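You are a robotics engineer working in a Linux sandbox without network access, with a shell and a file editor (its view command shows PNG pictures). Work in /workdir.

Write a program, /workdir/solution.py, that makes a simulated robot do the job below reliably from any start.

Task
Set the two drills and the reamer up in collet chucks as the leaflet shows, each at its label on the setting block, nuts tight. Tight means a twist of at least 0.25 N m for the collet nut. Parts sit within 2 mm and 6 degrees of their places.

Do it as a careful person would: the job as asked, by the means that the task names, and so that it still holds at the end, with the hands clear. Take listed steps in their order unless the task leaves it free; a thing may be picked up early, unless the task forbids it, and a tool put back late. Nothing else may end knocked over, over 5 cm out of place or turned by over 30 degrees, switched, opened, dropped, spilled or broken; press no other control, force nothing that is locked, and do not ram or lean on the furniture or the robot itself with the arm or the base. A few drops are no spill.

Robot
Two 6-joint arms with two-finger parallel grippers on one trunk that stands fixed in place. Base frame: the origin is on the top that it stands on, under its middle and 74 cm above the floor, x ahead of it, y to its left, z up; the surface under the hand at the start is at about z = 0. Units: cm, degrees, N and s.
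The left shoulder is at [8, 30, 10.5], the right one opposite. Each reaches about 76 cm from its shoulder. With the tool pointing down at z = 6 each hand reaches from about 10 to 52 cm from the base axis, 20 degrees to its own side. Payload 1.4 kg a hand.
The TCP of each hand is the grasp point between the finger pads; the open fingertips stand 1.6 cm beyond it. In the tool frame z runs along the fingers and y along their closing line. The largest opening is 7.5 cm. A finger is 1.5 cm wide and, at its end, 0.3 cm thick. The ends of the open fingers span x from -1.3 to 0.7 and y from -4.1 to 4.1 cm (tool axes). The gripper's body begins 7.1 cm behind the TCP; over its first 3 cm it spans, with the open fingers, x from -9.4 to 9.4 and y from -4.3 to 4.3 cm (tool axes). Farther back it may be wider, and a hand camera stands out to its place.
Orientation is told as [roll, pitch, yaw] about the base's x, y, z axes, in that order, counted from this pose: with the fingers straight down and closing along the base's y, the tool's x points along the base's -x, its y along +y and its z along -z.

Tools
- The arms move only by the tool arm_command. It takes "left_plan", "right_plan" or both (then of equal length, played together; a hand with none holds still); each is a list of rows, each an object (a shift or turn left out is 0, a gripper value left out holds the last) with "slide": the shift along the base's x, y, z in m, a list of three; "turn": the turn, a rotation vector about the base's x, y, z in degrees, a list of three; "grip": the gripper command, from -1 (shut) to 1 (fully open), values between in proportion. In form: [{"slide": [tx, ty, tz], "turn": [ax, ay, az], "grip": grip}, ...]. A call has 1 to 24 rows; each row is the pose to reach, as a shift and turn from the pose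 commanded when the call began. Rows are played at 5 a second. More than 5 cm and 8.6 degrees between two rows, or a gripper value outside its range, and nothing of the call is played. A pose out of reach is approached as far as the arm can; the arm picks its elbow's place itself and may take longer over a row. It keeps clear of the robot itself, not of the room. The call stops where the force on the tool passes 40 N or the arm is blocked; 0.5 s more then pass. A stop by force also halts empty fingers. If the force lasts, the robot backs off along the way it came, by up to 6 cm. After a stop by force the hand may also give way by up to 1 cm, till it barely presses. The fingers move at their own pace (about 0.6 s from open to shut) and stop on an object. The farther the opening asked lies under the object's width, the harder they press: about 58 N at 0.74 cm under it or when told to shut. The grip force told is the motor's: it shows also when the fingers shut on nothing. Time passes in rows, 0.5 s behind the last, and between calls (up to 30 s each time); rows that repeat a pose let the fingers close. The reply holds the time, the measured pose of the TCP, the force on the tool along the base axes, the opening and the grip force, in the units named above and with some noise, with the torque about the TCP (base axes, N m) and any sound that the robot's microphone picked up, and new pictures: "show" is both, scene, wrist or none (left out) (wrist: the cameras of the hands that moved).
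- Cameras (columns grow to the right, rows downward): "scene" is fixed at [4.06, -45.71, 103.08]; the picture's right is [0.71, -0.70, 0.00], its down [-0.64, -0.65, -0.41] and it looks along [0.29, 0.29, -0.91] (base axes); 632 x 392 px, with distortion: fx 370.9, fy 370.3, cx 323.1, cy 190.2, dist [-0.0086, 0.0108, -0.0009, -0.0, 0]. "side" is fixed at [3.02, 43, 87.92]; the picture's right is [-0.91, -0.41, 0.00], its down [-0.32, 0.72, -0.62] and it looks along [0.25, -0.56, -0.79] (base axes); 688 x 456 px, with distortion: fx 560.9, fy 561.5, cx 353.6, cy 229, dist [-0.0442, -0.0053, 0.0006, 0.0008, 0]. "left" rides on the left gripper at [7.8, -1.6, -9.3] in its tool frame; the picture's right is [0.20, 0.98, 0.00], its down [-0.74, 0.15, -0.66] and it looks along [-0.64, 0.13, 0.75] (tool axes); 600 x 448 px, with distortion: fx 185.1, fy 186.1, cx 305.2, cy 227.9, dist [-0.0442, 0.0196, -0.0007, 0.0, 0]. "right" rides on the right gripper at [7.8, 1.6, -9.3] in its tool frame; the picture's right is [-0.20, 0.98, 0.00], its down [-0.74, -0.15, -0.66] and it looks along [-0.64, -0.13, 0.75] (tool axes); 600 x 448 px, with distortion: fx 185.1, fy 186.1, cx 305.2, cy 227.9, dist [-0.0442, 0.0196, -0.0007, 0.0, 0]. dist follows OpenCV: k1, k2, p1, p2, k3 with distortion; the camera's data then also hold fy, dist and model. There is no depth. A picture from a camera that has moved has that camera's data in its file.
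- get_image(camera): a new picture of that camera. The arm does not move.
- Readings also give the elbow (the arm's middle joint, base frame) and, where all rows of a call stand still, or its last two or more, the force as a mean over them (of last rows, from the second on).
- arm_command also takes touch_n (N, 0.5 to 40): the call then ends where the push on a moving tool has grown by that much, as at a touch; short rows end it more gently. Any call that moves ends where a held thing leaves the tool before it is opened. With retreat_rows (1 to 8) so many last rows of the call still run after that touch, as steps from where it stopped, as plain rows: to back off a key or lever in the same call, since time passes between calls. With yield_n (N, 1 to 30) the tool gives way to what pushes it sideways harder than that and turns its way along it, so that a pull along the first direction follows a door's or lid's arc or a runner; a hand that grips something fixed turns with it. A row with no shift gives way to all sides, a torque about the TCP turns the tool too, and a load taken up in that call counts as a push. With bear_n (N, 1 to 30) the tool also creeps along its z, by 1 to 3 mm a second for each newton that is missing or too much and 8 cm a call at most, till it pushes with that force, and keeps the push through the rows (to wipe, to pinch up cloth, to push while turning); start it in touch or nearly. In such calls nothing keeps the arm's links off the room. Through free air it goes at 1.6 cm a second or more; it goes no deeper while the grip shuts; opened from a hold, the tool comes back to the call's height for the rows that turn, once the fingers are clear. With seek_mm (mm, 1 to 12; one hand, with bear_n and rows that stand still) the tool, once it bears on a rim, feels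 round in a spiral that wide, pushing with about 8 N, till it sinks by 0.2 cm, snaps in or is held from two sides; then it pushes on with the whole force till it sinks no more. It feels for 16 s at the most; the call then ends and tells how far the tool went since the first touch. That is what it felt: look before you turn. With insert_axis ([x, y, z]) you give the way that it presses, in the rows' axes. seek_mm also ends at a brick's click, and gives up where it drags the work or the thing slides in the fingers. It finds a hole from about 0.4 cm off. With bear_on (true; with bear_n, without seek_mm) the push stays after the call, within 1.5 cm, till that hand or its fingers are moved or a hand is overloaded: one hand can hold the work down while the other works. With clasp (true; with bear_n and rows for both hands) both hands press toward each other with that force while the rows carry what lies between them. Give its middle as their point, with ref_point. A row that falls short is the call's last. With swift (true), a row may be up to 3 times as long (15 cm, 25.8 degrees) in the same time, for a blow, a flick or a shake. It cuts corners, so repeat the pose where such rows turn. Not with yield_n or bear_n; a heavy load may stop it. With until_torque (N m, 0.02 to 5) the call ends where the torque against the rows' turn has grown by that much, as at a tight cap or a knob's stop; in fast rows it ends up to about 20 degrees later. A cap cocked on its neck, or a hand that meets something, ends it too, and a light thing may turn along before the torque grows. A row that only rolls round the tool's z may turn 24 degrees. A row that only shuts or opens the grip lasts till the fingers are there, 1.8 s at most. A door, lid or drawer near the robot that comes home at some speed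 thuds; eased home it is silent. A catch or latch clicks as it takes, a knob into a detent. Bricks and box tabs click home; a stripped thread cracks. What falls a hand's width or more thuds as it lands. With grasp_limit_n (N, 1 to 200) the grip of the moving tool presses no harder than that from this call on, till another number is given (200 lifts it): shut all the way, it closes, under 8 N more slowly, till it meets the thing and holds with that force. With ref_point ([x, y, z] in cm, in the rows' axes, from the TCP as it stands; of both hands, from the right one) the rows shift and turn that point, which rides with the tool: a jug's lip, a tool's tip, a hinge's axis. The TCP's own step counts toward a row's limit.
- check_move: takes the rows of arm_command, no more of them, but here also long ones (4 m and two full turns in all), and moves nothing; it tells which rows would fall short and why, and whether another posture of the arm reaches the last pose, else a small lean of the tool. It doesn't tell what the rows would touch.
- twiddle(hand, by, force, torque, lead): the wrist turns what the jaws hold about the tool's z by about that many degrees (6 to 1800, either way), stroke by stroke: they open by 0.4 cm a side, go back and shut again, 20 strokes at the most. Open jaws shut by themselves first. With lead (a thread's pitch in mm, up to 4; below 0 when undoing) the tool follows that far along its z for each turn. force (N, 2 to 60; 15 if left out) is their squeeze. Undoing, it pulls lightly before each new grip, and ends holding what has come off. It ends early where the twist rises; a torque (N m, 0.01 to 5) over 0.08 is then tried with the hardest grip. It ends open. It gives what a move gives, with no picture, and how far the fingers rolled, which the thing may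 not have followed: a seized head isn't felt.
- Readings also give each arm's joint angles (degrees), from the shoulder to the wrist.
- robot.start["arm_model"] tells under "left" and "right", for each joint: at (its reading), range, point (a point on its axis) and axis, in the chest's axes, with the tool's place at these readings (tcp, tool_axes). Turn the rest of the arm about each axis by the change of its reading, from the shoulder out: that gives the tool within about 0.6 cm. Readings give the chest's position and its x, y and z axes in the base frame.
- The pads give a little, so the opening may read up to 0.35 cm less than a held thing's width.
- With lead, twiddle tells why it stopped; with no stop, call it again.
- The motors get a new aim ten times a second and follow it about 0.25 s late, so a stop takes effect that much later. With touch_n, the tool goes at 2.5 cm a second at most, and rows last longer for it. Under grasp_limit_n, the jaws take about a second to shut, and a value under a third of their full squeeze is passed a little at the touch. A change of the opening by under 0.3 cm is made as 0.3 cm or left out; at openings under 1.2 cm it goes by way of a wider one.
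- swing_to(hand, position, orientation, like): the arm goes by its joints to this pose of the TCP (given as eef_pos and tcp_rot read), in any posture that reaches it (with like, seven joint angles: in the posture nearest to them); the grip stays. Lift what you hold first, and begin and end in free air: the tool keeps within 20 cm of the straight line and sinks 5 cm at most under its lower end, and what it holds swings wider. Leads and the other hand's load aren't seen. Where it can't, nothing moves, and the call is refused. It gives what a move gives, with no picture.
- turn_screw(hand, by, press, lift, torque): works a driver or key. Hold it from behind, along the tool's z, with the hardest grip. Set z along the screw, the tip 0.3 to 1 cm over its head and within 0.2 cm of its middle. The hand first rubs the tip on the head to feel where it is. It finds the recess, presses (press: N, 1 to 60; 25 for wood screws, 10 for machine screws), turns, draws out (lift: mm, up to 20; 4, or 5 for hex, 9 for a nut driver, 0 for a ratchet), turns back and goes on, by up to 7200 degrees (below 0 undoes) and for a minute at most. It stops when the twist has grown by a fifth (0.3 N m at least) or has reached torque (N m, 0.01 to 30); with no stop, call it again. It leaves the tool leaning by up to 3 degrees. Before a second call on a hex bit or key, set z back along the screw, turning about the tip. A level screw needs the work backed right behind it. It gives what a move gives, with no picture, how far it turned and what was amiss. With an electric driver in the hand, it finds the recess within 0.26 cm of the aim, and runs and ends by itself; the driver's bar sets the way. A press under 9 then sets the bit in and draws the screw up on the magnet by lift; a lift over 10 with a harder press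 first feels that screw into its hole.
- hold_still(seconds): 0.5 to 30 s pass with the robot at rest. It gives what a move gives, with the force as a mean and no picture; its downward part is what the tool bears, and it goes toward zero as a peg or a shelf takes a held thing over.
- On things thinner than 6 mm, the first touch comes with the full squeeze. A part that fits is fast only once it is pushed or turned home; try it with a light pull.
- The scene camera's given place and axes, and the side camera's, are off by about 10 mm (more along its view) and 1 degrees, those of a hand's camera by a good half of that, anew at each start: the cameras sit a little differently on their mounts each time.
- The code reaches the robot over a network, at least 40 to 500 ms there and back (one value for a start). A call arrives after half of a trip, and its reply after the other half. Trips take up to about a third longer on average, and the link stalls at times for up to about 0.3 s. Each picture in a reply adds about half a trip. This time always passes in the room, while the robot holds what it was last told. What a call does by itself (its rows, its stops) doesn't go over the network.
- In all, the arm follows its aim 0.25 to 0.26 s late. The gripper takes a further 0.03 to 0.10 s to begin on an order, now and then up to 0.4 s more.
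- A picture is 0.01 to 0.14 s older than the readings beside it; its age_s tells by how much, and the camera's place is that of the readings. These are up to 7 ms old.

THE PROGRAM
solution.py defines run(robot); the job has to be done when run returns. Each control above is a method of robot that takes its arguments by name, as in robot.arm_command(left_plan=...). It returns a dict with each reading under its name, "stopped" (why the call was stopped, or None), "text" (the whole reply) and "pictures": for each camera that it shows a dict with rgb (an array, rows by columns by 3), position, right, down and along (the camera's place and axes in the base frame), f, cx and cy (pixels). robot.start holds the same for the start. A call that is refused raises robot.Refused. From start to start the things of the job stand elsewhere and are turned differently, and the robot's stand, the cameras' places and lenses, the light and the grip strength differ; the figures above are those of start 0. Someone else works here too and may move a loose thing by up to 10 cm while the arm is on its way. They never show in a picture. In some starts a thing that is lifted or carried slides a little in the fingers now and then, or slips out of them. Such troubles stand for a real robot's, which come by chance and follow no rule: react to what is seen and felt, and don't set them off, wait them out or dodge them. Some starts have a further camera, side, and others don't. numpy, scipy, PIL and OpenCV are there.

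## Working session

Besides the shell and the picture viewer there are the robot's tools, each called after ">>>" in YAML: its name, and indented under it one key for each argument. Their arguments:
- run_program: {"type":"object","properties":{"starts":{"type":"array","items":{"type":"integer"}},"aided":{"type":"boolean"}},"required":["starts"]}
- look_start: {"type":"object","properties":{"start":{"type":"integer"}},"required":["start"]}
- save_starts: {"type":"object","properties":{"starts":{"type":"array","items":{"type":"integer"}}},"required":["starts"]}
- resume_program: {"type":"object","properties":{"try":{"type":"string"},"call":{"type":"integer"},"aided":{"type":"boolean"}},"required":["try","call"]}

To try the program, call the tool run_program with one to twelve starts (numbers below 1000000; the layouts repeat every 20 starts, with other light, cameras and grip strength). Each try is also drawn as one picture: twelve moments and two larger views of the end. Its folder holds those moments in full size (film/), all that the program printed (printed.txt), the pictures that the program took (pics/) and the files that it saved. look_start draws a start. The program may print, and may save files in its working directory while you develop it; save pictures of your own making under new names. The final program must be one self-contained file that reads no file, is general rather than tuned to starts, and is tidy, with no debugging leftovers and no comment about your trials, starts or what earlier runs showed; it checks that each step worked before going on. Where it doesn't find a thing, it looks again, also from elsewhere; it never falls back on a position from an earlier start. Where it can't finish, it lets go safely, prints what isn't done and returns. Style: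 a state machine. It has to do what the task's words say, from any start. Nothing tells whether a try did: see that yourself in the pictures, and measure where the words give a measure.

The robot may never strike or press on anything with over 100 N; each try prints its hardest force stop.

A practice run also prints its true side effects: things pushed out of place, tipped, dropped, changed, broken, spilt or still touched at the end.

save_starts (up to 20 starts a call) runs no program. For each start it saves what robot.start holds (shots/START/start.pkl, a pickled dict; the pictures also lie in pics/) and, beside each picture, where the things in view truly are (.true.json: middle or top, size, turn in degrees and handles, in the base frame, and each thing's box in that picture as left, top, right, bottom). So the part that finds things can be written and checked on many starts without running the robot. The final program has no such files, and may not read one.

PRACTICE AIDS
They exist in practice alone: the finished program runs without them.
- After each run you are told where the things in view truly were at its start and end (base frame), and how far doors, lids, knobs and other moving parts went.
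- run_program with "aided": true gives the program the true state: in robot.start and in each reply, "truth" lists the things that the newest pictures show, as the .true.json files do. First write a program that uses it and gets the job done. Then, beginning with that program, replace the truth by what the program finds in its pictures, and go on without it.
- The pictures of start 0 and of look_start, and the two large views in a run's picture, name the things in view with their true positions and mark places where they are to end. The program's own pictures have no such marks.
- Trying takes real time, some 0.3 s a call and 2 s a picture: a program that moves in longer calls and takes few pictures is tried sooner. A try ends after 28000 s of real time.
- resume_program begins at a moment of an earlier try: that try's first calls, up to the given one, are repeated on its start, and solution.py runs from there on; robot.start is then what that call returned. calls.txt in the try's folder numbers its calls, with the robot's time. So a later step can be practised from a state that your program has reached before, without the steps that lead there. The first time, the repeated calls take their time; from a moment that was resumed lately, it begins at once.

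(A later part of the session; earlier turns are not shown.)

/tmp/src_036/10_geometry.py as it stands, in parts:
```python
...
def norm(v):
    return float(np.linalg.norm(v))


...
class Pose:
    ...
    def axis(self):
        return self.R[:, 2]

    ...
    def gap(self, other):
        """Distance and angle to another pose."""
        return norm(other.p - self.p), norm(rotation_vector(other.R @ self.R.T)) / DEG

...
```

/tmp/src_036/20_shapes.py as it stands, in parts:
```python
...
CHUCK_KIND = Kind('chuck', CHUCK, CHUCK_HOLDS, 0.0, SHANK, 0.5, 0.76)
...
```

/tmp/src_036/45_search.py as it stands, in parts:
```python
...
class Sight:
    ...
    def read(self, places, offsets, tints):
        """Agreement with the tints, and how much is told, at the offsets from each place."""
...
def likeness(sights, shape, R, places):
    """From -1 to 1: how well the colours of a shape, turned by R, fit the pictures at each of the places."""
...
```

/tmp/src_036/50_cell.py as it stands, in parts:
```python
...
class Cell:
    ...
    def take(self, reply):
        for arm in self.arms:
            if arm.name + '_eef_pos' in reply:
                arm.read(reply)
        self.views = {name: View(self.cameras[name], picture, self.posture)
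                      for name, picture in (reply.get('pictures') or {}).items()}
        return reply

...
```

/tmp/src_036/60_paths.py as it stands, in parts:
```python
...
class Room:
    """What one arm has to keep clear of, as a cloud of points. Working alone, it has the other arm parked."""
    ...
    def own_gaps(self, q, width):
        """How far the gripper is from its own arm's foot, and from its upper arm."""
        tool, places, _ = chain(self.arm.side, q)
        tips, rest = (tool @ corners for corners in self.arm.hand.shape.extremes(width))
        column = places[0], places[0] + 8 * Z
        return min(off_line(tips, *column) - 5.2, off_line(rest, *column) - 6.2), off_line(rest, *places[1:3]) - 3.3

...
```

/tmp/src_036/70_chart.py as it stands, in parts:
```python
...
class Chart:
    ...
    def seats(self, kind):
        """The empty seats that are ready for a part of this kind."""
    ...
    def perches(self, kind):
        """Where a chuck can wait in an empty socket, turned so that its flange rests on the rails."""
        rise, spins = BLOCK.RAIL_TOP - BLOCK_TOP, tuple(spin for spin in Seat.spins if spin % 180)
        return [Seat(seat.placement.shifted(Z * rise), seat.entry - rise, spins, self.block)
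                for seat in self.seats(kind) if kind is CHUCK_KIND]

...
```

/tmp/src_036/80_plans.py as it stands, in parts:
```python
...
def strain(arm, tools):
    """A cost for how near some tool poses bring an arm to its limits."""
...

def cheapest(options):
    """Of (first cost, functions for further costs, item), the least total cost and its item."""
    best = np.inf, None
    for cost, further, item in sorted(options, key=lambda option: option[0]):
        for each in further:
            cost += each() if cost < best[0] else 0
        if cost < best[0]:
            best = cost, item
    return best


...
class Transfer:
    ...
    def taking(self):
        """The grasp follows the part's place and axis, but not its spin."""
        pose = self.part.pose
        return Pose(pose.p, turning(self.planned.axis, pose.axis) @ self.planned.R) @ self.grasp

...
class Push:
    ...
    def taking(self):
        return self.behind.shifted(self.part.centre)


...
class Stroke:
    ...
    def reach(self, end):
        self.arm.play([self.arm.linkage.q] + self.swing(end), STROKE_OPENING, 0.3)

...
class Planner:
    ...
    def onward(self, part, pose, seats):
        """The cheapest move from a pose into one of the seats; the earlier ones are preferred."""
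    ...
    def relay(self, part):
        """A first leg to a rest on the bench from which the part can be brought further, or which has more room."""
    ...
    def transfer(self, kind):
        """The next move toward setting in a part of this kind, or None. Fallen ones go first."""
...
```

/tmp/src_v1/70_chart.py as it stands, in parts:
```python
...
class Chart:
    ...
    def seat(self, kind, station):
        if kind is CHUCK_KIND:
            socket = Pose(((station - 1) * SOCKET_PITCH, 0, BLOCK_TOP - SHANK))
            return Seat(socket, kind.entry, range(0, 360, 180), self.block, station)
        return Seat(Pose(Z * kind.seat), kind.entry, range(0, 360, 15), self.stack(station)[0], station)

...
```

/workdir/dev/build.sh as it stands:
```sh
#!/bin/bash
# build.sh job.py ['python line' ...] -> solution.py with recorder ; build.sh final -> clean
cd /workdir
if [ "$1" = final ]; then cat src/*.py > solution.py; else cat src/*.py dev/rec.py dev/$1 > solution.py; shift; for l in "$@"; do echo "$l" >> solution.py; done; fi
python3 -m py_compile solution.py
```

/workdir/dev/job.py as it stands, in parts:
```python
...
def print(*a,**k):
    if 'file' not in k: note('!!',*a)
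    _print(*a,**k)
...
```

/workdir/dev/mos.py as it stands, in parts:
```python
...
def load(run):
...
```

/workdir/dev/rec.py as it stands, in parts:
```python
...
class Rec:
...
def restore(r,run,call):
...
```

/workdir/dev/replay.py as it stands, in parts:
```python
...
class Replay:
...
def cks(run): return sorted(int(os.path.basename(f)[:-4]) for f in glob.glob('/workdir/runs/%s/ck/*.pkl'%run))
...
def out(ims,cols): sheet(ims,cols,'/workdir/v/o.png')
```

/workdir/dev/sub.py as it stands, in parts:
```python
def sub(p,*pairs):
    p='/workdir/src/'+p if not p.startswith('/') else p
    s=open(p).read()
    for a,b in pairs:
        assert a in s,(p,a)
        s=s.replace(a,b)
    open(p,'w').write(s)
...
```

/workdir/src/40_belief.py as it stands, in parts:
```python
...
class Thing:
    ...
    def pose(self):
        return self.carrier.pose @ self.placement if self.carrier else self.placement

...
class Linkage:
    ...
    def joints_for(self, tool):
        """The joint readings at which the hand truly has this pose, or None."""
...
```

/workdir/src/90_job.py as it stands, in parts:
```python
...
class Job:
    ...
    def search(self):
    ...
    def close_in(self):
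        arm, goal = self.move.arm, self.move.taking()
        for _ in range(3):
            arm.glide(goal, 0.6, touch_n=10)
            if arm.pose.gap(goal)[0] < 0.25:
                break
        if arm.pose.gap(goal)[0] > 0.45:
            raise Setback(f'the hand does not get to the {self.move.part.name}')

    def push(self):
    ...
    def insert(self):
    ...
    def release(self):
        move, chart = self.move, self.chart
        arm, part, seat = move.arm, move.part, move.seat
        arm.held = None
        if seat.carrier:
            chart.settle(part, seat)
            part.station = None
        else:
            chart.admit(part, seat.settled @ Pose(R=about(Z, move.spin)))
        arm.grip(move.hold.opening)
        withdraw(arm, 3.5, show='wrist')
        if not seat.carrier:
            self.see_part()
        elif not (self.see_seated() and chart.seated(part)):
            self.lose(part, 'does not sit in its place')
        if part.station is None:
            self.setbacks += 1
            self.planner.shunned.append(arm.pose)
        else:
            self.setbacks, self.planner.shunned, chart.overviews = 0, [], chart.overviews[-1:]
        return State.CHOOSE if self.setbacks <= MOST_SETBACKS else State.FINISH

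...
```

```bash
cd /workdir && sed -n 135,375p src/80_plans.py; sed -n 1,115p src/50_cell.py
```

```text
        count = int(abs(end - self.azimuth) / step) + 1
        return self.arm.postures(map(self.tool, [*np.linspace(self.azimuth, end, count + 1)[1:], end]))

    def reach(self, end):
        self.arm.play([self.arm.linkage.q] + self.swing(end), STROKE_OPENING, 0.3)

    def turn(self, end, opening, step=7.8, **options):
        """Grip the nut and turn it; whether the twist stopped that."""
        arm, nut, start = self.arm, self.nut, self.azimuth
        self.count += 1
        if self.count > MOST_STROKES:
            raise Setback('the nut does not get tight')
        reply = arm.play([arm.linkage.q] * 2 + self.swing(end, step), opening, 0.3, **options)
        if abs(arm.width - NUT_HOLD.width) > 0.25:
            raise Setback('the fingers do not have the nut')
        nut.turned += start - self.azimuth
        sunk = THREAD_PITCH * np.clip(nut.turned, 0, FULL_TURN) / 360
        nut.placement = Pose(Z * (NUT_KIND.seat - sunk), nut.placement.R)
        return reply['stopped']

    def screw_on(self):
        """Turn with a light grip until the nut resists, then bit by bit with the hardest until it is tight."""
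        nut = self.nut
        while not nut.tight and nut.turned < MOST_TURN:
            self.reach(self.first)
            squeeze, step = (0.35, 7.8) if nut.turned < FULL_TURN - 250 else (0.6, 4)
            stopped = self.turn(self.last, NUT_HOLD.width - squeeze, step, until_torque=0.3)
            while stopped and not nut.tight and self.azimuth > self.last - 3:
                self.turn(self.azimuth - 3, 0)
                nut.tight = self.arm.torque[2] > TIGHT_TORQUE

    def screw_off(self):
        self.nut.tight = False
        for _ in range(int((self.nut.turned + 90) / (self.first - self.last)) + 1):
            self.reach(self.last)
            self.turn(self.first, 0, until_torque=1.2)


class Planner:
    """Chooses arms, grasps, resting places and viewpoints, shunning the tool poses that have failed."""

    def __init__(self, chart):
        self.chart, self.cell = chart, chart.cell
        self.shunned = []

    def shun(self, tool):
        return sum(2 * np.exp(-norm(np.divide(tool.gap(other), (4, 25))) ** 2) for other in self.shunned)

    def effort(self, arm, tools):
        cost = strain(arm, tools)
        return cost + self.shun(tools[0]) if cost < np.inf else cost

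    def lift_for(self, kind, pose):
        """How far a part has to rise to be free of its hole and of the bench."""
        if any(norm(berth.place - pose.p) < 1 for berth in self.chart.berths(kind)):
            return 5.2 if kind is CHUCK_KIND else 4.7 if kind in TOOL_KINDS else 4.2
        return 2.5

    def takings(self, part, pose, holds, least_gap=LEAST_GAP):
        """Ways to take a part: a first cost, a function for the cost of crowding, the arm, the hold and its angles."""
        lift, options = self.lift_for(part.kind, pose), []
        for arm in self.cell.arms:
            room = Room(arm, [part], alone=True)
            for hold, azimuth, pitch in grasps(part.shape, holds, pose, arm.hand.shape):
                tool = pose @ hold.grasp(azimuth, pitch)
                tools = [tool, backed(tool, 2.5), backed(tool, STAND_OFF), tool.shifted(Z * lift)]
                cost = self.effort(arm, tools) + abs(tool.R[2, 1]) * (pose.axis[2] < 0.9)
                cost += 2 * (hold.play == TIGHT_PLAY) + abs(hold.height - part.shape.centre[2]) / 4
                if cost < np.inf:
                    crowded = cache(partial(crowding, room, tools, hold.opening, least_gap))
                    options.append((cost, crowded, arm, hold, azimuth, pitch))
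        return options

    def placing(self, room, seat, grasp, hold, least_gap=LEAST_GAP):
        """The least cost of setting down a part that is grasped so, and the spin for it."""
        options = []
        for spin in seat.spins:
            low, high = (seat.pose(spin, lift) @ grasp for lift in (0, seat.entry + 1.5))
            tools = [low, high, backed(low, 3.5)]
            cost = self.effort(room.arm, tools) if low.axis[2] < 0.1 else np.inf
            options.append((cost, [partial(crowding, room, tools, hold.opening, least_gap)], spin))
        return cheapest(options)

    def room_at(self, arm, part, seat):
        return Room(arm, [part, *self.chart.stack(seat.station)], alone=True)

    def direct(self, part, pose, seat, takings):
        """The least cost of bringing a part from a pose to a seat in one go, and the way to do it."""
        rooms, options = {arm: self.room_at(arm, part, seat) for arm in self.cell.arms}, []

        @cache
        def placing(arm, hold, azimuth, pitch):
            return self.placing(rooms[arm], seat, hold.grasp(azimuth, pitch), hold)[0]

        for cost, crowded, arm, hold, azimuth, pitch in takings:
            grasp = hold.grasp(azimuth, pitch)
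            slant = abs(pitch - 10) if seat.carrier else angle(pose.R @ grasp.axis, -Z)
            further = crowded, partial(placing, arm, hold, azimuth if len(seat.spins) < 3 else 0, pitch)
            options.append((cost + min(slant / 35, slant / 100 + 0.9) ** 2, further[::-1 if seat.carrier else 1],
                            Transfer(arm, part, hold, grasp, seat, pose)))
        return cheapest(options)

    def free_spots(self, part, near):
        """Some free spots in the middle of the bench, the roomiest and nearest first."""
        spots = grid((18, 44), (-50, 26), 4)
        free = np.minimum(Room(self.cell.right, [part], alone=True).tree.query(spots + 2 * Z)[0], 11)
        order = np.argsort(np.linalg.norm(spots - near, axis=1) / 8 - free)
        chosen = []
        for spot in spots[order][free[order] > 6.5]:
            if len(chosen) < 6 and all(norm(spot - other) > 9 for other in chosen):
                chosen.append(spot)
        return chosen

    def rests(self, part, leans):
        """Seats on the bench: upright; lying, let go with the upper end raised by each of the leans; upside down."""
        shape = part.shape
        spots = self.free_spots(part, (part.centre + self.chart.block.centre) / 2)
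        lying = nearest_rest(shape, ON_SIDE).pose.R

        def resting(spot, R):
            return Pose(spot - (R @ shape.centre) * (1, 1, 0) - Z * (shape.corners @ R[2]).min(), R)

        def standing(R):
            poses = [resting(spot, R) for spot in spots if shape is NUT or shape in COLLETS]
            return [Seat(pose, settled=pose) for pose in poses]

        yield from standing(np.eye(3))
        for lean, spot, heading in itertools.product(leans, spots, range(0, 360, 45)):
            let_go, settled = (resting(spot, about(Z, heading) @ about(X, -each) @ lying) for each in (lean, 0))
            yield Seat(let_go, settled=settled)
        yield from standing(about(X, 180))

    def onward(self, part, pose, seats):
        """The cheapest move from a pose into one of the seats; the earlier ones are preferred."""
        best, takings = (np.inf, None), self.takings(part, pose, part.kind.holds[:1])
        for rank, seat in enumerate(self.chart.vacant(seats, part)):
            extra = 1.2 * rank + 1.5 * (seat.station is None)
            if extra < best[0]:
                cost, transfer = self.direct(part, pose, seat, takings)
                best = min(best, (cost + extra, transfer), key=lambda option: option[0])
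        return best

    def relay(self, part):
        """A first leg to a rest on the bench from which the part can be brought further, or which has more room."""
        holds = [*part.kind.holds, *(replace(hold, play=TIGHT_PLAY) for hold in part.kind.holds)]
        takings = self.takings(part, part.pose, holds, TIGHT_GAP)
        seats = self.chart.perches(part.kind) or self.chart.seats(part.kind)
        inverted, best = part.pose.axis[2] < -0.7, (np.inf, None)
        for rest in self.rests(part, (0, -12, -24) if inverted else (0,)):
            first, transfer = self.direct(part, part.pose, rest, takings)
            if first < best[0]:
                second = min(self.onward(part, rest.settled, seats)[0], 30) + rest.pose().gap(rest.settled)[1] / 20
                best = min(best, (first + second, transfer), key=lambda option: option[0])
                if best[0] < 7 or second < 4:
                    break
        return best[1]

    def transfer(self, kind):
        """The next move toward setting in a part of this kind, or None. Fallen ones go first."""
        seats = self.chart.seats(kind) + self.chart.perches(kind)
        parts = [part for part in self.chart.loose if part.kind is kind]
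        parts.sort(key=lambda part: apart(part.centre, self.chart.block.centre))
        fallen = [part for part in parts if part.pose.axis[2] < 0.9 or part.pose.p[2] > 1.2]
        for group in [[part] for part in fallen] + [[part for part in parts if part not in fallen]]:
            options = (self.onward(part, part.pose, seats) for part in group)
            transfer = min(options, key=lambda option: option[0], default=(0, None))[1]
            if transfer:
                return transfer
        return next(filter(None, map(self.relay, parts)), None)

    def push(self, part):
        """A push that brings a part from where it cannot be taken toward where it can, or None."""
        shape, pose, options = part.shape, part.pose, []
        cloud, rooms = pose @ shape.cloud, [Room(arm, [part], alone=True) for arm in self.cell.arms]
        aim = Pose(part.centre - Z * min(part.centre[2] - cloud[:, 2].min() - 0.35, 0.5))
        angles = itertools.product((0, 90, -90), range(0, 360, 30), (0, 20, 35, 50, 60, -25))
        tools = [aim @ Hold(0, 1.55, 0, roll).grasp(azimuth, pitch) for roll, azimuth, pitch in angles]

        @cache
        def prospect(*shift):
            gaps = [rooms[0].load_gap(shape, pose.shifted(step + Z * 0.3)) for step in np.linspace(0 * Z, shift, 9)]
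            if min(gaps) < min(gaps[0], 0) - 0.2:
                return np.inf
            takings = self.takings(part, pose.shifted(shift), part.kind.holds)
            least = cheapest((cost, [crowded], None) for cost, crowded, *_ in takings)[0]
            return min(least, 14 - gaps[-1]) + norm(vec(*shift)) / 4

        for room, tool, heading in itertools.product(rooms, tools, bearing(pose.axis) + np.arange(0, 360, 30)):
            way = about(Z, heading) @ X
            starts = (tool.shifted(-way * back) for back in np.arange(0.5, shape.reach + 2.5, 0.5))
            start = strain(room.arm, [tool]) < np.inf and next(
                (start for start in starts if room.arm.hand.shape.gaps(start.local(cloud), 0).min() > 0.3), None)
            for shift in (way * 3, way * 7) if start else ():
                start = start.shifted(Z * max(0.25 - (start @ HandShape.TIP.corners)[:, 2].min(), 0))
                stops = [start, start.shifted(shift / 2), start.shifted(shift), backed(start, STAND_OFF)]
                further = partial(crowding, room, stops, 0, 0.2), partial(prospect, *shift)
                push = Push(room.arm, part, start.shifted(-part.centre), shift)
                options.append((self.effort(room.arm, stops), further, push))
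        return cheapest(options)[1]

    def destination(self, move, giving_up):
        """The move, with a seat and a spin for the part as it now lies in the fingers: as planned, or any other."""
        part, chart = move.part, self.chart
        others = chart.vacant(chart.seats(part.kind) + chart.perches(part.kind), part) if move.seat.carrier else []
        seats = [] if giving_up else [move.seat, *others]
        for seat in itertools.chain(seats, self.rests(part, (0, 15, 30, 45, 60, 90))):
            room = self.room_at(move.arm, part, seat)
            room.load = None
            finer = replace(seat, spins=range(0, 360, 5)) if seat.spins == Seat.spins else seat
            spin = self.placing(room, finer, part.placement.inverse, move.hold, TIGHT_GAP)[1]
            if spin is not None:
                return replace(move, seat=seat, spin=spin)
        return None

    def stroke(self, nut):
        """The widest stroke for turning a nut, or None."""
        options, centre = [], Pose(nut.pose.p)
        for arm in self.cell.arms:
            room = Room(arm, self.chart.stack(nut.station), alone=True)
            azimuths = bearing(nut.centre - foot(arm.side)) + np.arange(-100, 101, 10)
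            for pitch in (0, 8, 15, 25, 35, 45):
                span = []
                for azimuth in azimuths:
                    tools = [centre.shifted(Z * lift) @ NUT_HOLD.grasp(azimuth, pitch) for lift in (0.3, -0.7)]
                    free = strain(arm, tools) < 1.6 and crowding(room, tools, STROKE_OPENING) < 0.6
                    span = span[-15:] + [azimuth] if free else []
                    if len(span) > 3:
                        middle = centre @ NUT_HOLD.grasp(np.mean(span), pitch)
                        cost = pitch / 6 - len(span) + 2 * self.effort(arm, [backed(middle, STROKE_STAND_OFF)])
                        options.append((cost, (), Stroke(arm, nut, pitch, span[-1], span[0])))
        return cheapest(options)[1]

    def vantage(self, point, distance, eyes):
        """An arm and a tool pose from which to see a point, unlike the earlier eyes if that can be."""
        around = point + ring(1.2, 0.5, 6)[:, :3]
        options = []

        def covered(eye):
            return 6 * self.cell.behind_things(eye, around).mean()

        for arm in self.cell.arms:
# ---------------------------------------------------------------- the robot in its cell

class Setback(Exception):
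    """A step did not go as it should."""


@dataclass
class Ghost:
    """Room that the arms keep free because a lost part may be standing there."""
    shape: Shape
    pose: Pose


def camera_pose(picture):
    axes = np.array([picture['right'], picture['down'], picture['along']], float).T
    left, _, right = np.linalg.svd(axes)
    return Pose(picture['position'], left @ right)


def link_balls(tool, places):
    """Centres of balls that cover an arm's links, from the shoulder to the gripper's body."""
    stops = [*places[1:], tool @ vec(-4.4, 0, -11)]
    return np.vstack([np.linspace(a, b, n, endpoint=False) for a, b, n in zip(stops, stops[1:], (7, 7, 3, 2, 2))])


def near_rays(eye, points, centres, radius):
    """Which lines of sight pass within a radius of any of the centres."""
    sights, centres = points - eye, np.atleast_2d(centres) - eye
    lengths = (sights ** 2).sum(1)[:, None]
    dots = sights @ centres.T
    share = np.clip(dots / lengths, 0, 1)
    return ((centres ** 2).sum(1) - 2 * share * dots + share ** 2 * lengths < radius ** 2).any(1)


class Arm:
    """One arm: its readings, where its hand truly is, and its commands in true poses."""
    LINK_RADIUS = 4.6

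    def __init__(self, cell, name):
        self.cell, self.name, self.side = cell, name, SIDES[name]
        self.linkage = Linkage(cell.kalman, self.side)
        self.hand = Thing(cell.kalman, 'hand', HandShape(self.side), Pose(), np.zeros(6), self.linkage)
        self.read(cell.robot.start)
        mount = self.reading.inverse @ camera_pose(cell.robot.start['pictures'][name])
        self.camera = Camera(cell.kalman, name, mount, spread_of((0.45, 0.45, 0.6), 0.45), self.linkage)
        self.aim, self.held = self.reading, None

    @property
    def pose(self):
        return self.linkage.pose

    @property
    def other(self):
        return self.cell.left if self is self.cell.right else self.cell.right

    @property
    def width(self):
        return self.hand.shape.width

    @property
    def balls(self):
        return link_balls(self.pose, self.linkage.places)

    def hides(self, eye, points, own=False):
        """Which points the arm hides from another camera, or its hand from its own."""
        hidden = np.zeros(len(points), bool) if own else near_rays(eye, points, [*self.balls, self.camera.pose.p], 5.6)
        near = near_rays(eye, points, self.pose @ vec(-4, 0, -8), 15)
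        if near.any():
            grow = 0.12 if own else 1
            hidden[near] |= self.hand.shape.hides(self.pose.local(eye), self.pose.local(points[near]), grow)
        return hidden

    def read(self, reply):
        roll, pitch, yaw = reply[self.name + '_tcp_rot']
        self.reading = Pose(reply[self.name + '_eef_pos'], about(Z, yaw) @ about(Y, pitch) @ about(X, roll) @ DOWN)
        self.hand.shape.width = reply[self.name + '_width']
        self.force = np.array(reply.get(self.name + '_mean force', reply[self.name + '_contact_force']), float)
        self.torque = np.array(reply[self.name + '_wrist_torque'], float)
        q = joints_for(self.side, self.reading)
        self.linkage.move_to(np.delete(reply[self.name + '_joint angles'], 2) if q is None else q)

    def play(self, postures, opening=None, gain=1.0, show='none', **options):
        """Run through joint postures, one a row, making up for this share of the arm's present lag."""
        aims = [chain(self.side, q)[0] for q in postures]
        while aims:
            base, rows = self.aim.toward(self.reading, gain), []
            count = int(max(np.divide(base.gap(aims[0]), (4.5, 8)))) + 1
            aims = [base.toward(aims[0], (i + 1) / count) for i in range(count)] + aims[1:]
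            while aims and len(rows) < 24:
                self.aim = aims.pop(0)
                rows.append({'slide': ((self.aim.p - base.p) / 100).tolist(),
                             'turn': (rotation_vector(self.aim.R @ base.R.T) / DEG).tolist()})
                if opening is not None:
                    rows[-1]['grip'] = float(np.clip(opening / 3.75 - 1, -1, 1))
            reply = self.cell.take(self.cell.robot.arm_command(
                **{self.name + '_plan': rows}, show='none' if aims else show, **options))
            if reply['stopped']:
                self.aim, aims = self.reading, []
        if self.held and not self.held.hold.fits(self.width):
            raise Setback(f'the {self.held.name} has slipped out of the fingers')
        return reply

    def postures(self, poses):
        postures = [self.linkage.joints_for(pose) for pose in poses]
        if min(map(slack, postures)) < min(slack(self.linkage.q), 0) - 1:
            raise Setback(f'the {self.name} arm cannot reach along its way')
        return postures

    def glide(self, goal, step=2.5, rests=2, **options):
        """Go straight to a pose."""
        distance, degrees = self.pose.gap(goal)
        count = int(max(distance / step, degrees / 6)) + 1
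        poses = [self.pose.toward(goal, (i + 1) / count) for i in range(count)]
        return self.play(self.postures(poses + [goal] * rests), **options)
```

```bash
cd /workdir && sed -n 1,110p src/60_paths.py; cat dev/own.py | head -40; cat > /tmp/z2.py <<'E'
exec(open('/workdir/dev/replay.py').read())
L=load('036_start322')
import re
for i in (72,73): print(re.search(r'left hand out of reach[^\n]*',L[i][2]['text'])[0])
print(sorted(cks('036_start322')))
print(L[72][2].keys())
E
python3 /tmp/z2.py; cat dev/job.py; grep -n "def restore" -A16 dev/rec.py
```

```text
# ---------------------------------------------------------------- moving without touching

LEAFLET_MARGIN = 1.0


def facing_out(side, heading, radius, height, tilt=0.0, roll=0.0):
    """A tool pose at a bearing and distance from an arm's foot, leaning outward by so much."""
    R = about(Z, heading)
    return Pose(foot(side) + R @ vec(radius, 0, height), R @ about(Y, -tilt) @ about(Z, roll) @ DOWN)


def parking(arm):
    return facing_out(arm.side, arm.side * 70, 19, 19, 8)


def aloft(q):
    """A posture with the same swing and roll and the hand high up."""
    return vec(q[0], -25, 100, 70, 90, q[5])


def backed(tool, distance):
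    return tool.shifted(-tool.axis * distance)


class Room:
    """What one arm has to keep clear of, as a cloud of points. Working alone, it has the other arm parked."""

    def __init__(self, arm, but=(), alone=False):
        self.arm, self.load, other = arm, arm.held, arm.other
        tool, places, _ = other.linkage.solve(joints_for(other.side, parking(other)) if alone else other.linkage.q)
        things = [thing for thing in arm.cell.things if thing not in but and thing is not arm.held] + arm.cell.ghosts
        clouds = [link_balls(tool, places), tool @ HandShape.BALLS]
        clouds += [thing.pose @ thing.shape.cloud for thing in things]
        radii = [Arm.LINK_RADIUS + 2] * 2 + [LEAFLET_MARGIN * (thing.shape is LEAFLET) for thing in things]
        self.points, self.radii = np.vstack(clouds), np.repeat(radii, [len(cloud) for cloud in clouds])
        self.tree = cKDTree(self.points)

    def hand_gap(self, tool, width):
        """Least distance from the gripper to anything; the fingertips may come closer to the bench."""
        shape = self.arm.hand.shape
        near = self.tree.query_ball_point(tool @ vec(-1, 0, -8), 17)
        gaps = shape.gaps(tool.local(self.points[near]), width) - self.radii[near]
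        tips, rest = (tool.p[2] + (corners @ tool.R[2]).min() for corners in shape.extremes(width))
        return min(gaps.min(initial=5), 3 * tips, rest)

    def load_gap(self, shape, pose):
        near = self.tree.query_ball_point(pose @ shape.centre, shape.reach + 4)
        points = pose.local(self.points[near])
        gaps = np.min([solid.distance(points) for solid in shape.solids], 0) - self.radii[near]
        return min(gaps.min(initial=5), (shape.corners @ pose.R[2]).min() + pose.p[2])

    def link_gap(self, tool, places):
        balls = link_balls(tool, places)[5:]
        distance, nearest = self.tree.query(balls)
        return min((distance - self.radii[nearest]).min(), balls[:, 2].min()) - Arm.LINK_RADIUS + 1

    def own_gaps(self, q, width):
        """How far the gripper is from its own arm's foot, and from its upper arm."""
        tool, places, _ = chain(self.arm.side, q)
        tips, rest = (tool @ corners for corners in self.arm.hand.shape.extremes(width))
        column = places[0], places[0] + 8 * Z
        return min(off_line(tips, *column) - 5.2, off_line(rest, *column) - 6.2), off_line(rest, *places[1:3]) - 3.3

    def gap(self, q, width):
        tool, places, _ = self.arm.linkage.solve(q)
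        load = self.load_gap(self.load.shape, tool @ self.load.placement) if self.load else 5
        return min(self.hand_gap(tool, width), self.link_gap(tool, places), *self.own_gaps(q, width), load)

    def sweep(self, a, b):
        """Postures from one to another, a row apart."""
        poses = [chain(self.arm.side, a + (b - a) * share)[0] for share in np.linspace(0, 1, 7)]
        gaps = np.array([p.gap(q) for p, q in zip(poses, poses[1:])]).max(0) * 6
        count = int(max(gaps[0] / 3.6, gaps[1] / 7.0, np.abs(b - a).max() / 9)) + 1
        return [a + (b - a) * (i + 1) / count for i in range(count)]

    def route(self, goal, width, growth, floor):
        """Postures that lead to a goal, with room and height that grow so fast away from both ends; or None."""
        start, rng = self.arm.linkage.q, np.random.default_rng(1)
        ends = [(chain(self.arm.side, q)[0], self.gap(q, width)) for q in (start, goal)]
        known, limit = {}, min(slack(start), 0) - 1

        def roomy(q):
            tool = chain(self.arm.side, q)[0]
            grown = [growth * max(tool.gap(end) @ vec(1, 0.15) - 3, 0) - 0.25 for end, _ in ends]
            need = min(2.2, *(gap + more for (_, gap), more in zip(ends, grown)))
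            height = min(floor, *(end.p[2] + 2 * more for (end, _), more in zip(ends, grown)))
            return slack(q) > limit and tool.p[2] >= height and self.gap(q, width) >= need

        def free(a, b):
            key = (*a, *b)
            if key not in known:
                rows = np.array([a, *self.sweep(a, b)])
                known[key] = all(map(roomy, rows[1:])) and all(map(roomy, (rows[1:] + rows[:-1]) / 2))
            return known[key]

        def raised(q):
            tool = chain(self.arm.side, q)[0]
            swung = [np.clip(q + vec(0, -lift, 0, 0, 0, 0), JOINT_MIN + 3, None) for lift in (7, 15, 28)]
            drawn = [joints_for(self.arm.side, tool.shifted(way * 4)) for way in (Z, -tool.axis)]
            return [q, *swung, *(each for each in drawn if slack(each) > 0), aloft(q)]

        ways = [[start, a, b, goal] for a in raised(start) for b in raised(goal)]
        ways.sort(key=lambda way: sum(norm((a - b) * (1, 1.5, 1, 0.5, 0.4, 0.3)) for a, b in zip(way, way[1:])))
        for _ in range(60):
            a, b = (raised(q)[rng.integers(4)] + rng.normal(0, 1, 6) * (10, 8, 10, 10, 15, 25) for q in (start, goal))
            ways.append([start, a, aloft(a), aloft(b), b, goal])
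        for way in ways:
            legs = [(a, b) for a, b in zip(way, way[1:]) if np.abs(a - b).max() > 1e-6]
            if all(slack(q) > limit for q in way) and all(free(a, b) for a, b in legs):
                return [q for a, b in legs for q in self.sweep(a, b)] or [goal]
exec(open('/workdir/dev/lib.py').read())
import re
res=pickle.load(open('/workdir/runs/016_start36/res.pkl','rb')); H=HandShape(-1)
D=[]
for poses,text in res[:200]:
    poses=[Pose(*p) for p in poses]
    m=re.search(r"row (\d+): the arm would meet the robot's body; short by (\S+) cm",text)
    if m and int(m[1])>1:
        i=int(m[1])-1; p=poses[i].toward(poses[i-1],min(float(m[2]),1)); D.append((1,p,7.5))
    elif 'short' not in text: D.append((0,poses[-1],7.5))
L=load('019_start105')
for i in (146,154,162,169,176,183,191,199):
    o=L[i][2]; r,p,y=o['right_tcp_rot']; D.append((int(i!=199),Pose(o['right_eef_pos'],about(Z,y)@about(Y,p)@about(X,r)@DOWN),4.5))
D=[(s,p,w,chain(-1,joints_for(-1,p))[1]) for s,p,w in D if abs(bearing(p.p-foot(-1)))<85]
print(len(D),sum(d[0] for d in D))
def parts(p,w,pl):
    tips,rest=H.extremes(w)
    return {'tips':p@tips,'root':p@rest[:22],'cam':p@H.camera.corners,'body':p@np.vstack([s.corners for s in H.BODY])}
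if __name__=='__main__':
  for s,p,w,pl in D[:22]+D[-8:]:
    P=parts(p,w,pl)
    print(s,p.p-foot(-1),' '.join('%s %.1f/%.1f'%(k,off_line(c,pl[0],pl[0]+8*Z),off_line(c,*pl[1:3])) for k,c in P.items()),'q',joints_for(-1,p).round())
left hand out of reach, approached as far as the arm can: row 4 (row 4: the arm would meet the robot's body; short by 0.5 cm and 0.0 degrees)
left hand out of reach, approached as far as the arm can: row 1 (row 1: the arm would meet the robot's body; short by 0.5 cm and 0.0 degrees)
[0, 9, 11, 12, 13, 16, 17, 18, 22, 24, 25, 26, 30, 31, 38, 42, 45, 49, 51, 52, 55, 56, 57, 63, 67, 70, 74, 76, 77, 81, 83, 84, 88, 90, 91, 95, 97, 98, 102, 104, 105, 109, 111, 112]
dict_keys(['stopped', 'text', 'time', 'left_eef_pos', 'left_tcp_rot', 'left_contact_force', 'left_wrist_torque', 'left_width', 'left_grip_force', 'left_joint angles', 'left_elbow', 'left hand out of reach, approached as far as the arm can', 'right_eef_pos', 'right_tcp_rot', 'right_contact_force', 'right_wrist_torque', 'right_width', 'right_grip_force', 'right_joint angles', 'right_elbow', "left joints allow a turn about the tool's z of", 'chest position', 'chest axes', 'truth', 'pictures'])
RESUME=None; LIMIT=None
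def _wrap(cls,name,after):
    f=getattr(cls,name)
    def g(self,*a,**k):
        out=f(self,*a,**k); after(self,out,*a,**k); return out
    setattr(cls,name,g)
def _fit(f): return 'sup %.2f len %d off %.1f'%(f.support,f.length,norm(f.offset)) if f else 'NOFIT'
_wrap(Cell,'track',lambda s,o,view,thing,*a,**k: note('  track',view.camera.name[0],desc(thing),_fit(o)))
def _load(s,o,*a,**k): note('  load',np.round(s.move.seat.misfit(s.move.part),2),o if o is not None else '','F',s.move.arm.force,'w',s.move.arm.width)
for _n in ('line_up','depth'): _wrap(Job,_n,_load)
_wrap(Job,'seek',lambda s,o,mm: note('!seek',mm,o))
_wrap(Job,'back_out',lambda s,o: note('!back',desc(s.move.part)))
_wrap(Job,'watch',lambda s,o: note('  watch',s.watcher and s.watcher.camera.pose.p-s.move.seat.place))
_wrap(Job,'tighten',lambda s,o: note('  turned',[(round(p.turned),p.tight) for p in s.chart.parts[9:]]))
_wrap(Scout,'compare',lambda s,o,v: note('  hints',s.hints))
_wrap(Scout,'accept',lambda s,o,part,*a: note('  accept',desc(part),part.right_way))
_wrap(Chart,'resemblance',lambda s,o,view,part: note('  resemblance',part.name,o))
_wrap(Scout,'examine',lambda s,o,place,views: note('  examine',place,len(views),o[0],*((o[1].name,o[2]@o[1].shape.centre,'tilt %.0f'%angle(o[2].axis,Z)) if o[1] else ())))
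_wrap(Job,'peer_at',lambda s,o,point,d,views: note('  peer',point,'from',views and views[-1].eye))
_wrap(Planner,'destination',lambda s,o,m,g: o and o.seat is not m.seat and note('!other seat',o.seat.station,bool(o.seat.carrier)))
def _moved(s,o,*a,**k):
    if k.get('touch_n') or k.get('until_torque') and o['stopped'] or k.get('bear_n'): st(s,'  play')
_wrap(Arm,'play',_moved)
_wrap(Arm,'grip',lambda s,o,*a,**k: st(s,'  grip'))
_print=print
def print(*a,**k):
    if 'file' not in k: note('!!',*a)
    _print(*a,**k)
_Exc=Exception
def _guard(name):
    f=getattr(Job,name)
    def g(s):
        try: return f(s)
        except Setback: raise
        except _Exc:
            traceback.print_exc(file=_out); note('!!CRASH'); raise
    setattr(Job,name,g)
for _s in State: _guard(_s.name.lower())
def main(r):
    if r.start['time']>1:
        job=restore(r,*RESUME); job.robot=job.cell.robot=r; job.cell.take(r.start)
    else: job=Job(r)
    while job.state:
        checkpoint(job); s=job.state; t=time.process_time()
        note('==',s.name,'t=%.0f'%last()['time'],'cpu=%.0f'%t)
        job.step()
        if s.name in('SURVEY','SEARCH') and job.state is not State.SEARCH:
            for th in job.cell.things[1:]: note('   ',desc(th))
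        if s is State.CHOOSE and job.state is State.APPROACH:
            m=job.move; note('   plan',m.arm.name,desc(m.part),'->',m.seat.station,'pitch %.0f'%np.degrees(np.arctan2(-m.grasp.R[2,0],-m.grasp.R[2,2])),'tilt %.0f'%angle(m.taking().axis,-Z))
        save_log()
        if LIMIT and LIMIT(job): break
    import resource; note('END t=%.0f cpu=%.0f rss=%d'%(last()['time'],time.process_time(),resource.getrusage(0).ru_maxrss/1000))
DROP=LATE=0; SEED=0; _J=[None]; _rng=[None]; _dropped=[]
_play=Arm.play
def _dropping(s,postures,opening=None,*a,**k):
    job=_J[0]
    if DROP and s.held and job.state is State.CARRY and len(postures)>4 and _dropped.count(s.held)<1 and _rng[0].random()<DROP:
        n=int(_rng[0].integers(1,len(postures))); held,s.held=s.held,None; _dropped.append(held)
        _play(s,postures[:n]); note('!drop',held.name,held.centre,n,len(postures))
        _play(s,postures[n:]+postures[-1:]*2,s.width+1.5,1.0); s.held=held
        return _play(s,postures[-1:]*3,0,*a,**k)
    if LATE and s.held and job.state is State.INSERT and job.move.seat.carrier and _dropped.count(s.held)<1 and _rng[0].random()<LATE:
        held,s.held=s.held,None; _dropped.append(held); note('!drop late',held.name,held.centre)
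        _play(s,postures[:2]*2,s.width+1.5,1.0); s.held=held
        return _play(s,postures[-1:]*3,0,*a,**k)
    return _play(s,postures,opening,*a,**k)
Arm.play=_dropping
_step=Job.step
def _stepping(s):
    if _J[0] is None: _rng[0]=np.random.default_rng(SEED+int(abs(last()['right_contact_force'][0]*1000+last()['left_eef_pos'][0]*100)))
    _J[0]=s; _step(s)
Job.step=_stepping
58:def restore(r,run,call):
59-    _SRC[0]=run
60-    c=_consts(); c['robot']=r; c['view']=None; BASE[0]=call
61-    class U(pickle.Unpickler):
62-        def persistent_load(s,n): return c[n]
63-    job=U(open(glob.glob('/workdir/runs/%s/ck/%d.pkl'%(run,call))[0],'rb')).load()
64-    for p in job.chart.parts: vars(p).setdefault('right_way',vars(p).get('flutes',0.0))
65-    if not hasattr(job.chart,'overviews'): job.chart.overviews=[]
66-    vars(job.scout).setdefault('change',None); vars(job.cell).setdefault('overseer','scene')
67-    return job
68-def save_log():
69-    pickle.dump([('skip',{},{})]*BASE[0]+LOG, open('log.pkl', 'wb'))
70-def last(): return [o for n,k,o in LOG[-4:] if 'time' in o and 'right_width' in o][-1]
71-def st(arm,tag=''):
72-    o=last(); note(tag,'p',arm.pose.p,'w',arm.width,'F',arm.force,'T',arm.torque)
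73-def truth(name,near):
74-    T=next((o['truth'] for n,k,o in LOG[::-1] if o.get('truth')),[])
```

```bash
cd /workdir && grep -n "shun(" src/*.py; python3 - <<'E'
import sys
sys.path.insert(0,'dev')
from sub import sub
sub('80_plans.py',('''        self.shunned = []

    def shun(self, tool):
        return sum(2 * np.exp(-norm(np.divide(tool.gap(other), (4, 25))) ** 2) for other in self.shunned)

    def effort(self, arm, tools):
        cost = strain(arm, tools)
        return cost + self.shun(tools[0]) if cost < np.inf else cost
''','''        self.shunned, self.blocked = [], []

    def effort(self, arm, tools):
        """A pose that the hand has more than once failed to get to is ruled out."""
        cost = strain(arm, tools)
        if cost == np.inf or likeness(tools[0], self.blocked) > 1.3:
            return np.inf
        return cost + 2 * likeness(tools[0], self.shunned)
'''),('''def cheapest(options):
''','''def likeness(tool, others):
    """How many of some tool poses are like a given one; those further off count for less."""
    return sum(np.exp(-norm(np.divide(tool.gap(other), (4, 25))) ** 2) for other in others)


def cheapest(options):
'''))
sub('90_job.py',('''        if arm.pose.gap(goal)[0] > 0.45:
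            raise''','''        if arm.pose.gap(goal)[0] > 0.45:
            self.planner.blocked.append(goal)
            raise'''),('''            self.setbacks, self.planner.shunned, chart.overviews = 0, [], chart.overviews[-1:]
''','''            self.setbacks, self.planner.shunned, self.planner.blocked = 0, [], []
            chart.overviews = chart.overviews[-1:]
'''))
s=open('dev/rec.py').read()
s=s.replace("    vars(job.scout).setdefault('change',None)","    vars(job.planner).setdefault('blocked',[]); vars(job.scout).setdefault('change',None)")
open('dev/rec.py','w').write(s)
E
grep -n "likeness\b" src/*.py | cut -c1-140; grep -n "shun(" src/*.py
cat > /tmp/z3.py <<'E'
exec(open('/workdir/dev/replay.py').read())
import time
def note(*a): pass
run='036_start322'; L=load(run)
def at(c):
    rp=Replay.__new__(Replay); rp.L=L; rp.i=c; rp.start=L[c][2]; rp.until=10**9; r=Rec(rp)
    job=restore(r,run,c); job.robot=job.cell.robot=r; job.cell.take(r.start); return job
j=at(74); a=j.cell.left; print('own gaps at stop',Room(a,alone=True).own_gaps(a.linkage.q,a.width))
for c,prev in ((76,74),(83,81)):
    j=at(c); goal=at(prev).move.taking(); j.planner.blocked=[goal,goal]
    for k in range(4):
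        t=time.time(); m=j.planner.transfer(CHUCK_KIND)
        if not m: print('none'); break
        tool=m.taking(); q=m.arm.linkage.joints_for(tool)
        print(c,m.arm.name,np.round(m.part.centre,1),'->',m.seat.station,bool(m.seat.carrier),'axis',np.round(tool.axis,2),'own',np.round(Room(m.arm,alone=True).own_gaps(q,m.hold.opening),2),'%.0fs'%(time.time()-t))
        j.planner.blocked+=[tool,tool]
E
timeout 200 python3 /tmp/z3.py
```

```text
src/80_plans.py:180:    def shun(self, tool):
src/80_plans.py:185:        return cost + self.shun(tools[0]) if cost < np.inf else cost
src/20_shapes.py:283:    least: float       # the likeness from which a picture from afar is taken to show it
src/45_search.py:84:def likeness(sights, shape, R, places):
src/45_search.py:118:    return 2 * edges + likeness(sights, shape, R, places) / 2
src/45_search.py:174:            scores = likeness(sights, shape, turned.R, turned.p + shifts)
src/45_search.py:194:        scores = np.array([likeness(sights, shape, R, anchors - R @ rest.anchor) for R in turns])
src/70_chart.py:192:        score = likeness([Sight(self.cell, view, [part])], part.shape, part.pose.R, part.pose.p[None])[0]
src/75_scout.py:150:            scores = np.array([likeness(sights, part.shape, np.eye(3), np.array(holes)) for part in parts])
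src/80_plans.py:54:def likeness(tool, others):
src/80_plans.py:188:        if cost == np.inf or likeness(tools[0], self.blocked) > 1.3:
src/80_plans.py:190:        return cost + 2 * likeness(tools[0], self.shunned)
own gaps at stop (np.float64(0.9175477160185608), np.float64(3.38253002678959))
76 right [36.4  7.9  4.4] -> 1 True axis [ 0.11  0.42 -0.9 ] own [29.48 20.2 ] 1s
76 right [36.4  7.9  4.4] -> 1 True axis [ 0.3   0.31 -0.9 ] own [29.29 21.55] 1s
76 right [36.4  7.9  4.4] -> 1 True axis [-0.11  0.42 -0.9 ] own [34.11 19.25] 1s
76 right [36.4  7.9  4.4] -> 1 True axis [ 0.42  0.01 -0.91] own [34.63 19.15] 1s
83 right [36.4  7.8  4.4] -> 1 True axis [ 0.11  0.42 -0.9 ] own [29.47 20.2 ] 1s
83 right [36.4  7.8  4.4] -> 1 True axis [ 0.3   0.31 -0.9 ] own [29.29 21.55] 1s
83 right [36.4  7.8  4.4] -> 1 True axis [-0.11  0.42 -0.9 ] own [34.11 19.25] 1s
83 right [36.4  7.8  4.4] -> 1 True axis [ 0.42  0.01 -0.91] own [34.63 19.15] 1s
```

```bash
cd /workdir && sed -i 's/likeness(tool/nearness(tool/' src/80_plans.py && sed -i 's/"""How many of some tool poses are like a given one; those further off count for less."""/"""How many of some tool poses are near a given one; those further off count for less."""/' src/80_plans.py && grep -n "nearness\|likeness" src/80_plans.py && cat src/*.py | grep -E "^(def|class) " | sed -E 's/[(:].*//' | awk '{print $2}' | sort | uniq -d
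cat > /tmp/z4.py <<'E'
exec(open('/workdir/dev/replay.py').read())
import time
def note(*a): pass
run='036_start322'; L=load(run)
def at(c):
    rp=Replay.__new__(Replay); rp.L=L; rp.i=c; rp.start=L[c][2]; rp.until=10**9; r=Rec(rp)
    job=restore(r,run,c); job.robot=job.cell.robot=r; job.cell.take(r.start); return job
j=at(83); goal=at(81).move.taking(); j.planner.blocked=[goal,goal]
part=[p for p in j.chart.loose if p.kind is CHUCK_KIND and p.pose.axis[2]<0.9][0]
for k in range(3):
    t=time.time(); m=j.planner.onward(part,part.pose,j.chart.seats(CHUCK_KIND)+j.chart.perches(CHUCK_KIND))[1]; how='direct'
    if not m: m=j.planner.relay(part); how='relay'
    if not m: print('none'); break
    tool=m.taking(); q=m.arm.linkage.joints_for(tool)
    print(how,m.arm.name,np.round(m.part.centre,1),'->',m.seat.station,np.round(m.seat.place,1),'axis',np.round(tool.axis,2),'own',np.round(Room(m.arm,alone=True).own_gaps(q,m.hold.opening),2),'%.0fs'%(time.time()-t))
    j.planner.blocked+=[tool,tool]
E
timeout 250 python3 /tmp/z4.py
```

```text
54:def nearness(tool, others):
188:        if cost == np.inf or nearness(tools[0], self.blocked) > 1.3:
190:        return cost + 2 * nearness(tools[0], self.shunned)
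relay left [24.5 22.9  2.1] -> None [38.5 22.   2.1] axis [ 0.26 -0.04 -0.96] own [2.92 3.52] 6s
relay left [24.5 22.9  2.1] -> None [37.2 25.2  2.1] axis [ 0.01 -0.   -1.  ] own [7.39 7.85] 6s
relay right [24.5 22.9  2.1] -> None [ 22.  -21.5   2.1] axis [ 0.3   0.21 -0.93] own [41.73 20.83] 26s
```

```bash
cd /workdir && awk 'length>120' src/*.py | wc -l; rm -rf /tmp/src_037; cp -r src /tmp/src_037; dev/build.sh job.py "RESUME=('036_start322',67)" "LIMIT=lambda job: last()['time']>3000 or job.setbacks>=10 or all(job.chart.stack(i) for i in range(3))"; tail -3 solution.py; sed -n 66,69p runs/036_start322/calls.txt | cut -c1-140
```

```text
0
Job.step=_stepping
RESUME=('036_start322',67)
LIMIT=lambda job: last()['time']>3000 or job.setbacks>=10 or all(job.chart.stack(i) for i in range(3))
66 198.8 s arm_command
67 201.6 s arm_command
68 217.4 s arm_command
69 220.0 s arm_command
```

>>> resume_program:
  try: "036_start322"
  call: 67
  aided: true

```text
start 322: the program ran to its end; ended at 422 s after 109 calls; force stops 0; side effects: none; picture: runs/037_start322/film.png
truly, at the start (base frame, cm): collet chuck middle [32.3, 14.4, 4.5], turned -1.0 degrees; large collet middle [55.5, -52.0, 1.8], turned 28.0 degrees; spot drill middle [71.7, -26.0, 5.7], turned -32.0 degrees; collet chuck middle [24.5, 4.5, 5.1], turned -39.0 degrees; small collet middle [58.0, -39.8, 1.8], turned -7.0 degrees; twist drill middle [61.2, -19.5, 5.7], turned -32.0 degrees; collet chuck middle [37.1, 7.5, 4.5], turned -135.0 degrees; medium collet middle [51.7, -46.5, 1.8], turned -126.0 degrees; reamer middle [66.4, -22.7, 5.7], turned -32.0 degrees; collet nut middle [9.8, 14.1, 1.3], turned 23.0 degrees; collet nut middle [17.3, -14.4, 1.3], turned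 -158.0 degrees; collet nut middle [20.6, -4.9, 1.3], turned -159.0 degrees; safety goggles middle [27.6, 41.7, 3.7], turned -25.0 degrees; drill stand middle [64.9, -25.3, 1.7], turned -32.0 degrees; chuck stand middle [24.5, 4.5, 2.3], turned -39.0 degrees; leaflet middle [65.1, 3.9, 13.3], turned -46.0 degrees
truly, at the end (base frame, cm): collet chuck middle [35.7, -13.1, 5.3], turned -46.0 degrees; large collet middle [55.5, -52.0, 1.8], turned 28.0 degrees; spot drill middle [71.7, -26.0, 5.7], turned -32.0 degrees; collet chuck middle [47.7, -25.1, 5.3], turned -45.0 degrees; small collet middle [58.0, -39.8, 1.8], turned -7.0 degrees; twist drill middle [61.2, -19.5, 5.7], turned -32.0 degrees; collet chuck middle [41.7, -19.1, 5.3], turned 134.0 degrees; medium collet middle [51.7, -46.5, 1.8], turned -126.0 degrees; reamer middle [66.4, -22.7, 5.7], turned -32.0 degrees; collet nut middle [9.8, 14.1, 1.3], turned 23.0 degrees; collet nut middle [17.3, -14.4, 1.3], turned -158.0 degrees; collet nut middle [20.6, -4.9, 1.3], turned -159.0 degrees; safety goggles middle [27.6, 41.7, 3.7], turned -25.0 degrees; chuck stand middle [23.7, 3.7, 2.3], turned -36.0 degrees; drill stand middle [64.9, -25.3, 1.7], turned -32.0 degrees; leaflet middle [65.1, 3.9, 13.3], turned -46.0 degrees
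grasp: the hand does not get to the chuck
grasp: the hand does not get to the chuck
grasp: the hand does not get to the chuck
grasp: the hand does not get to the chuck
```

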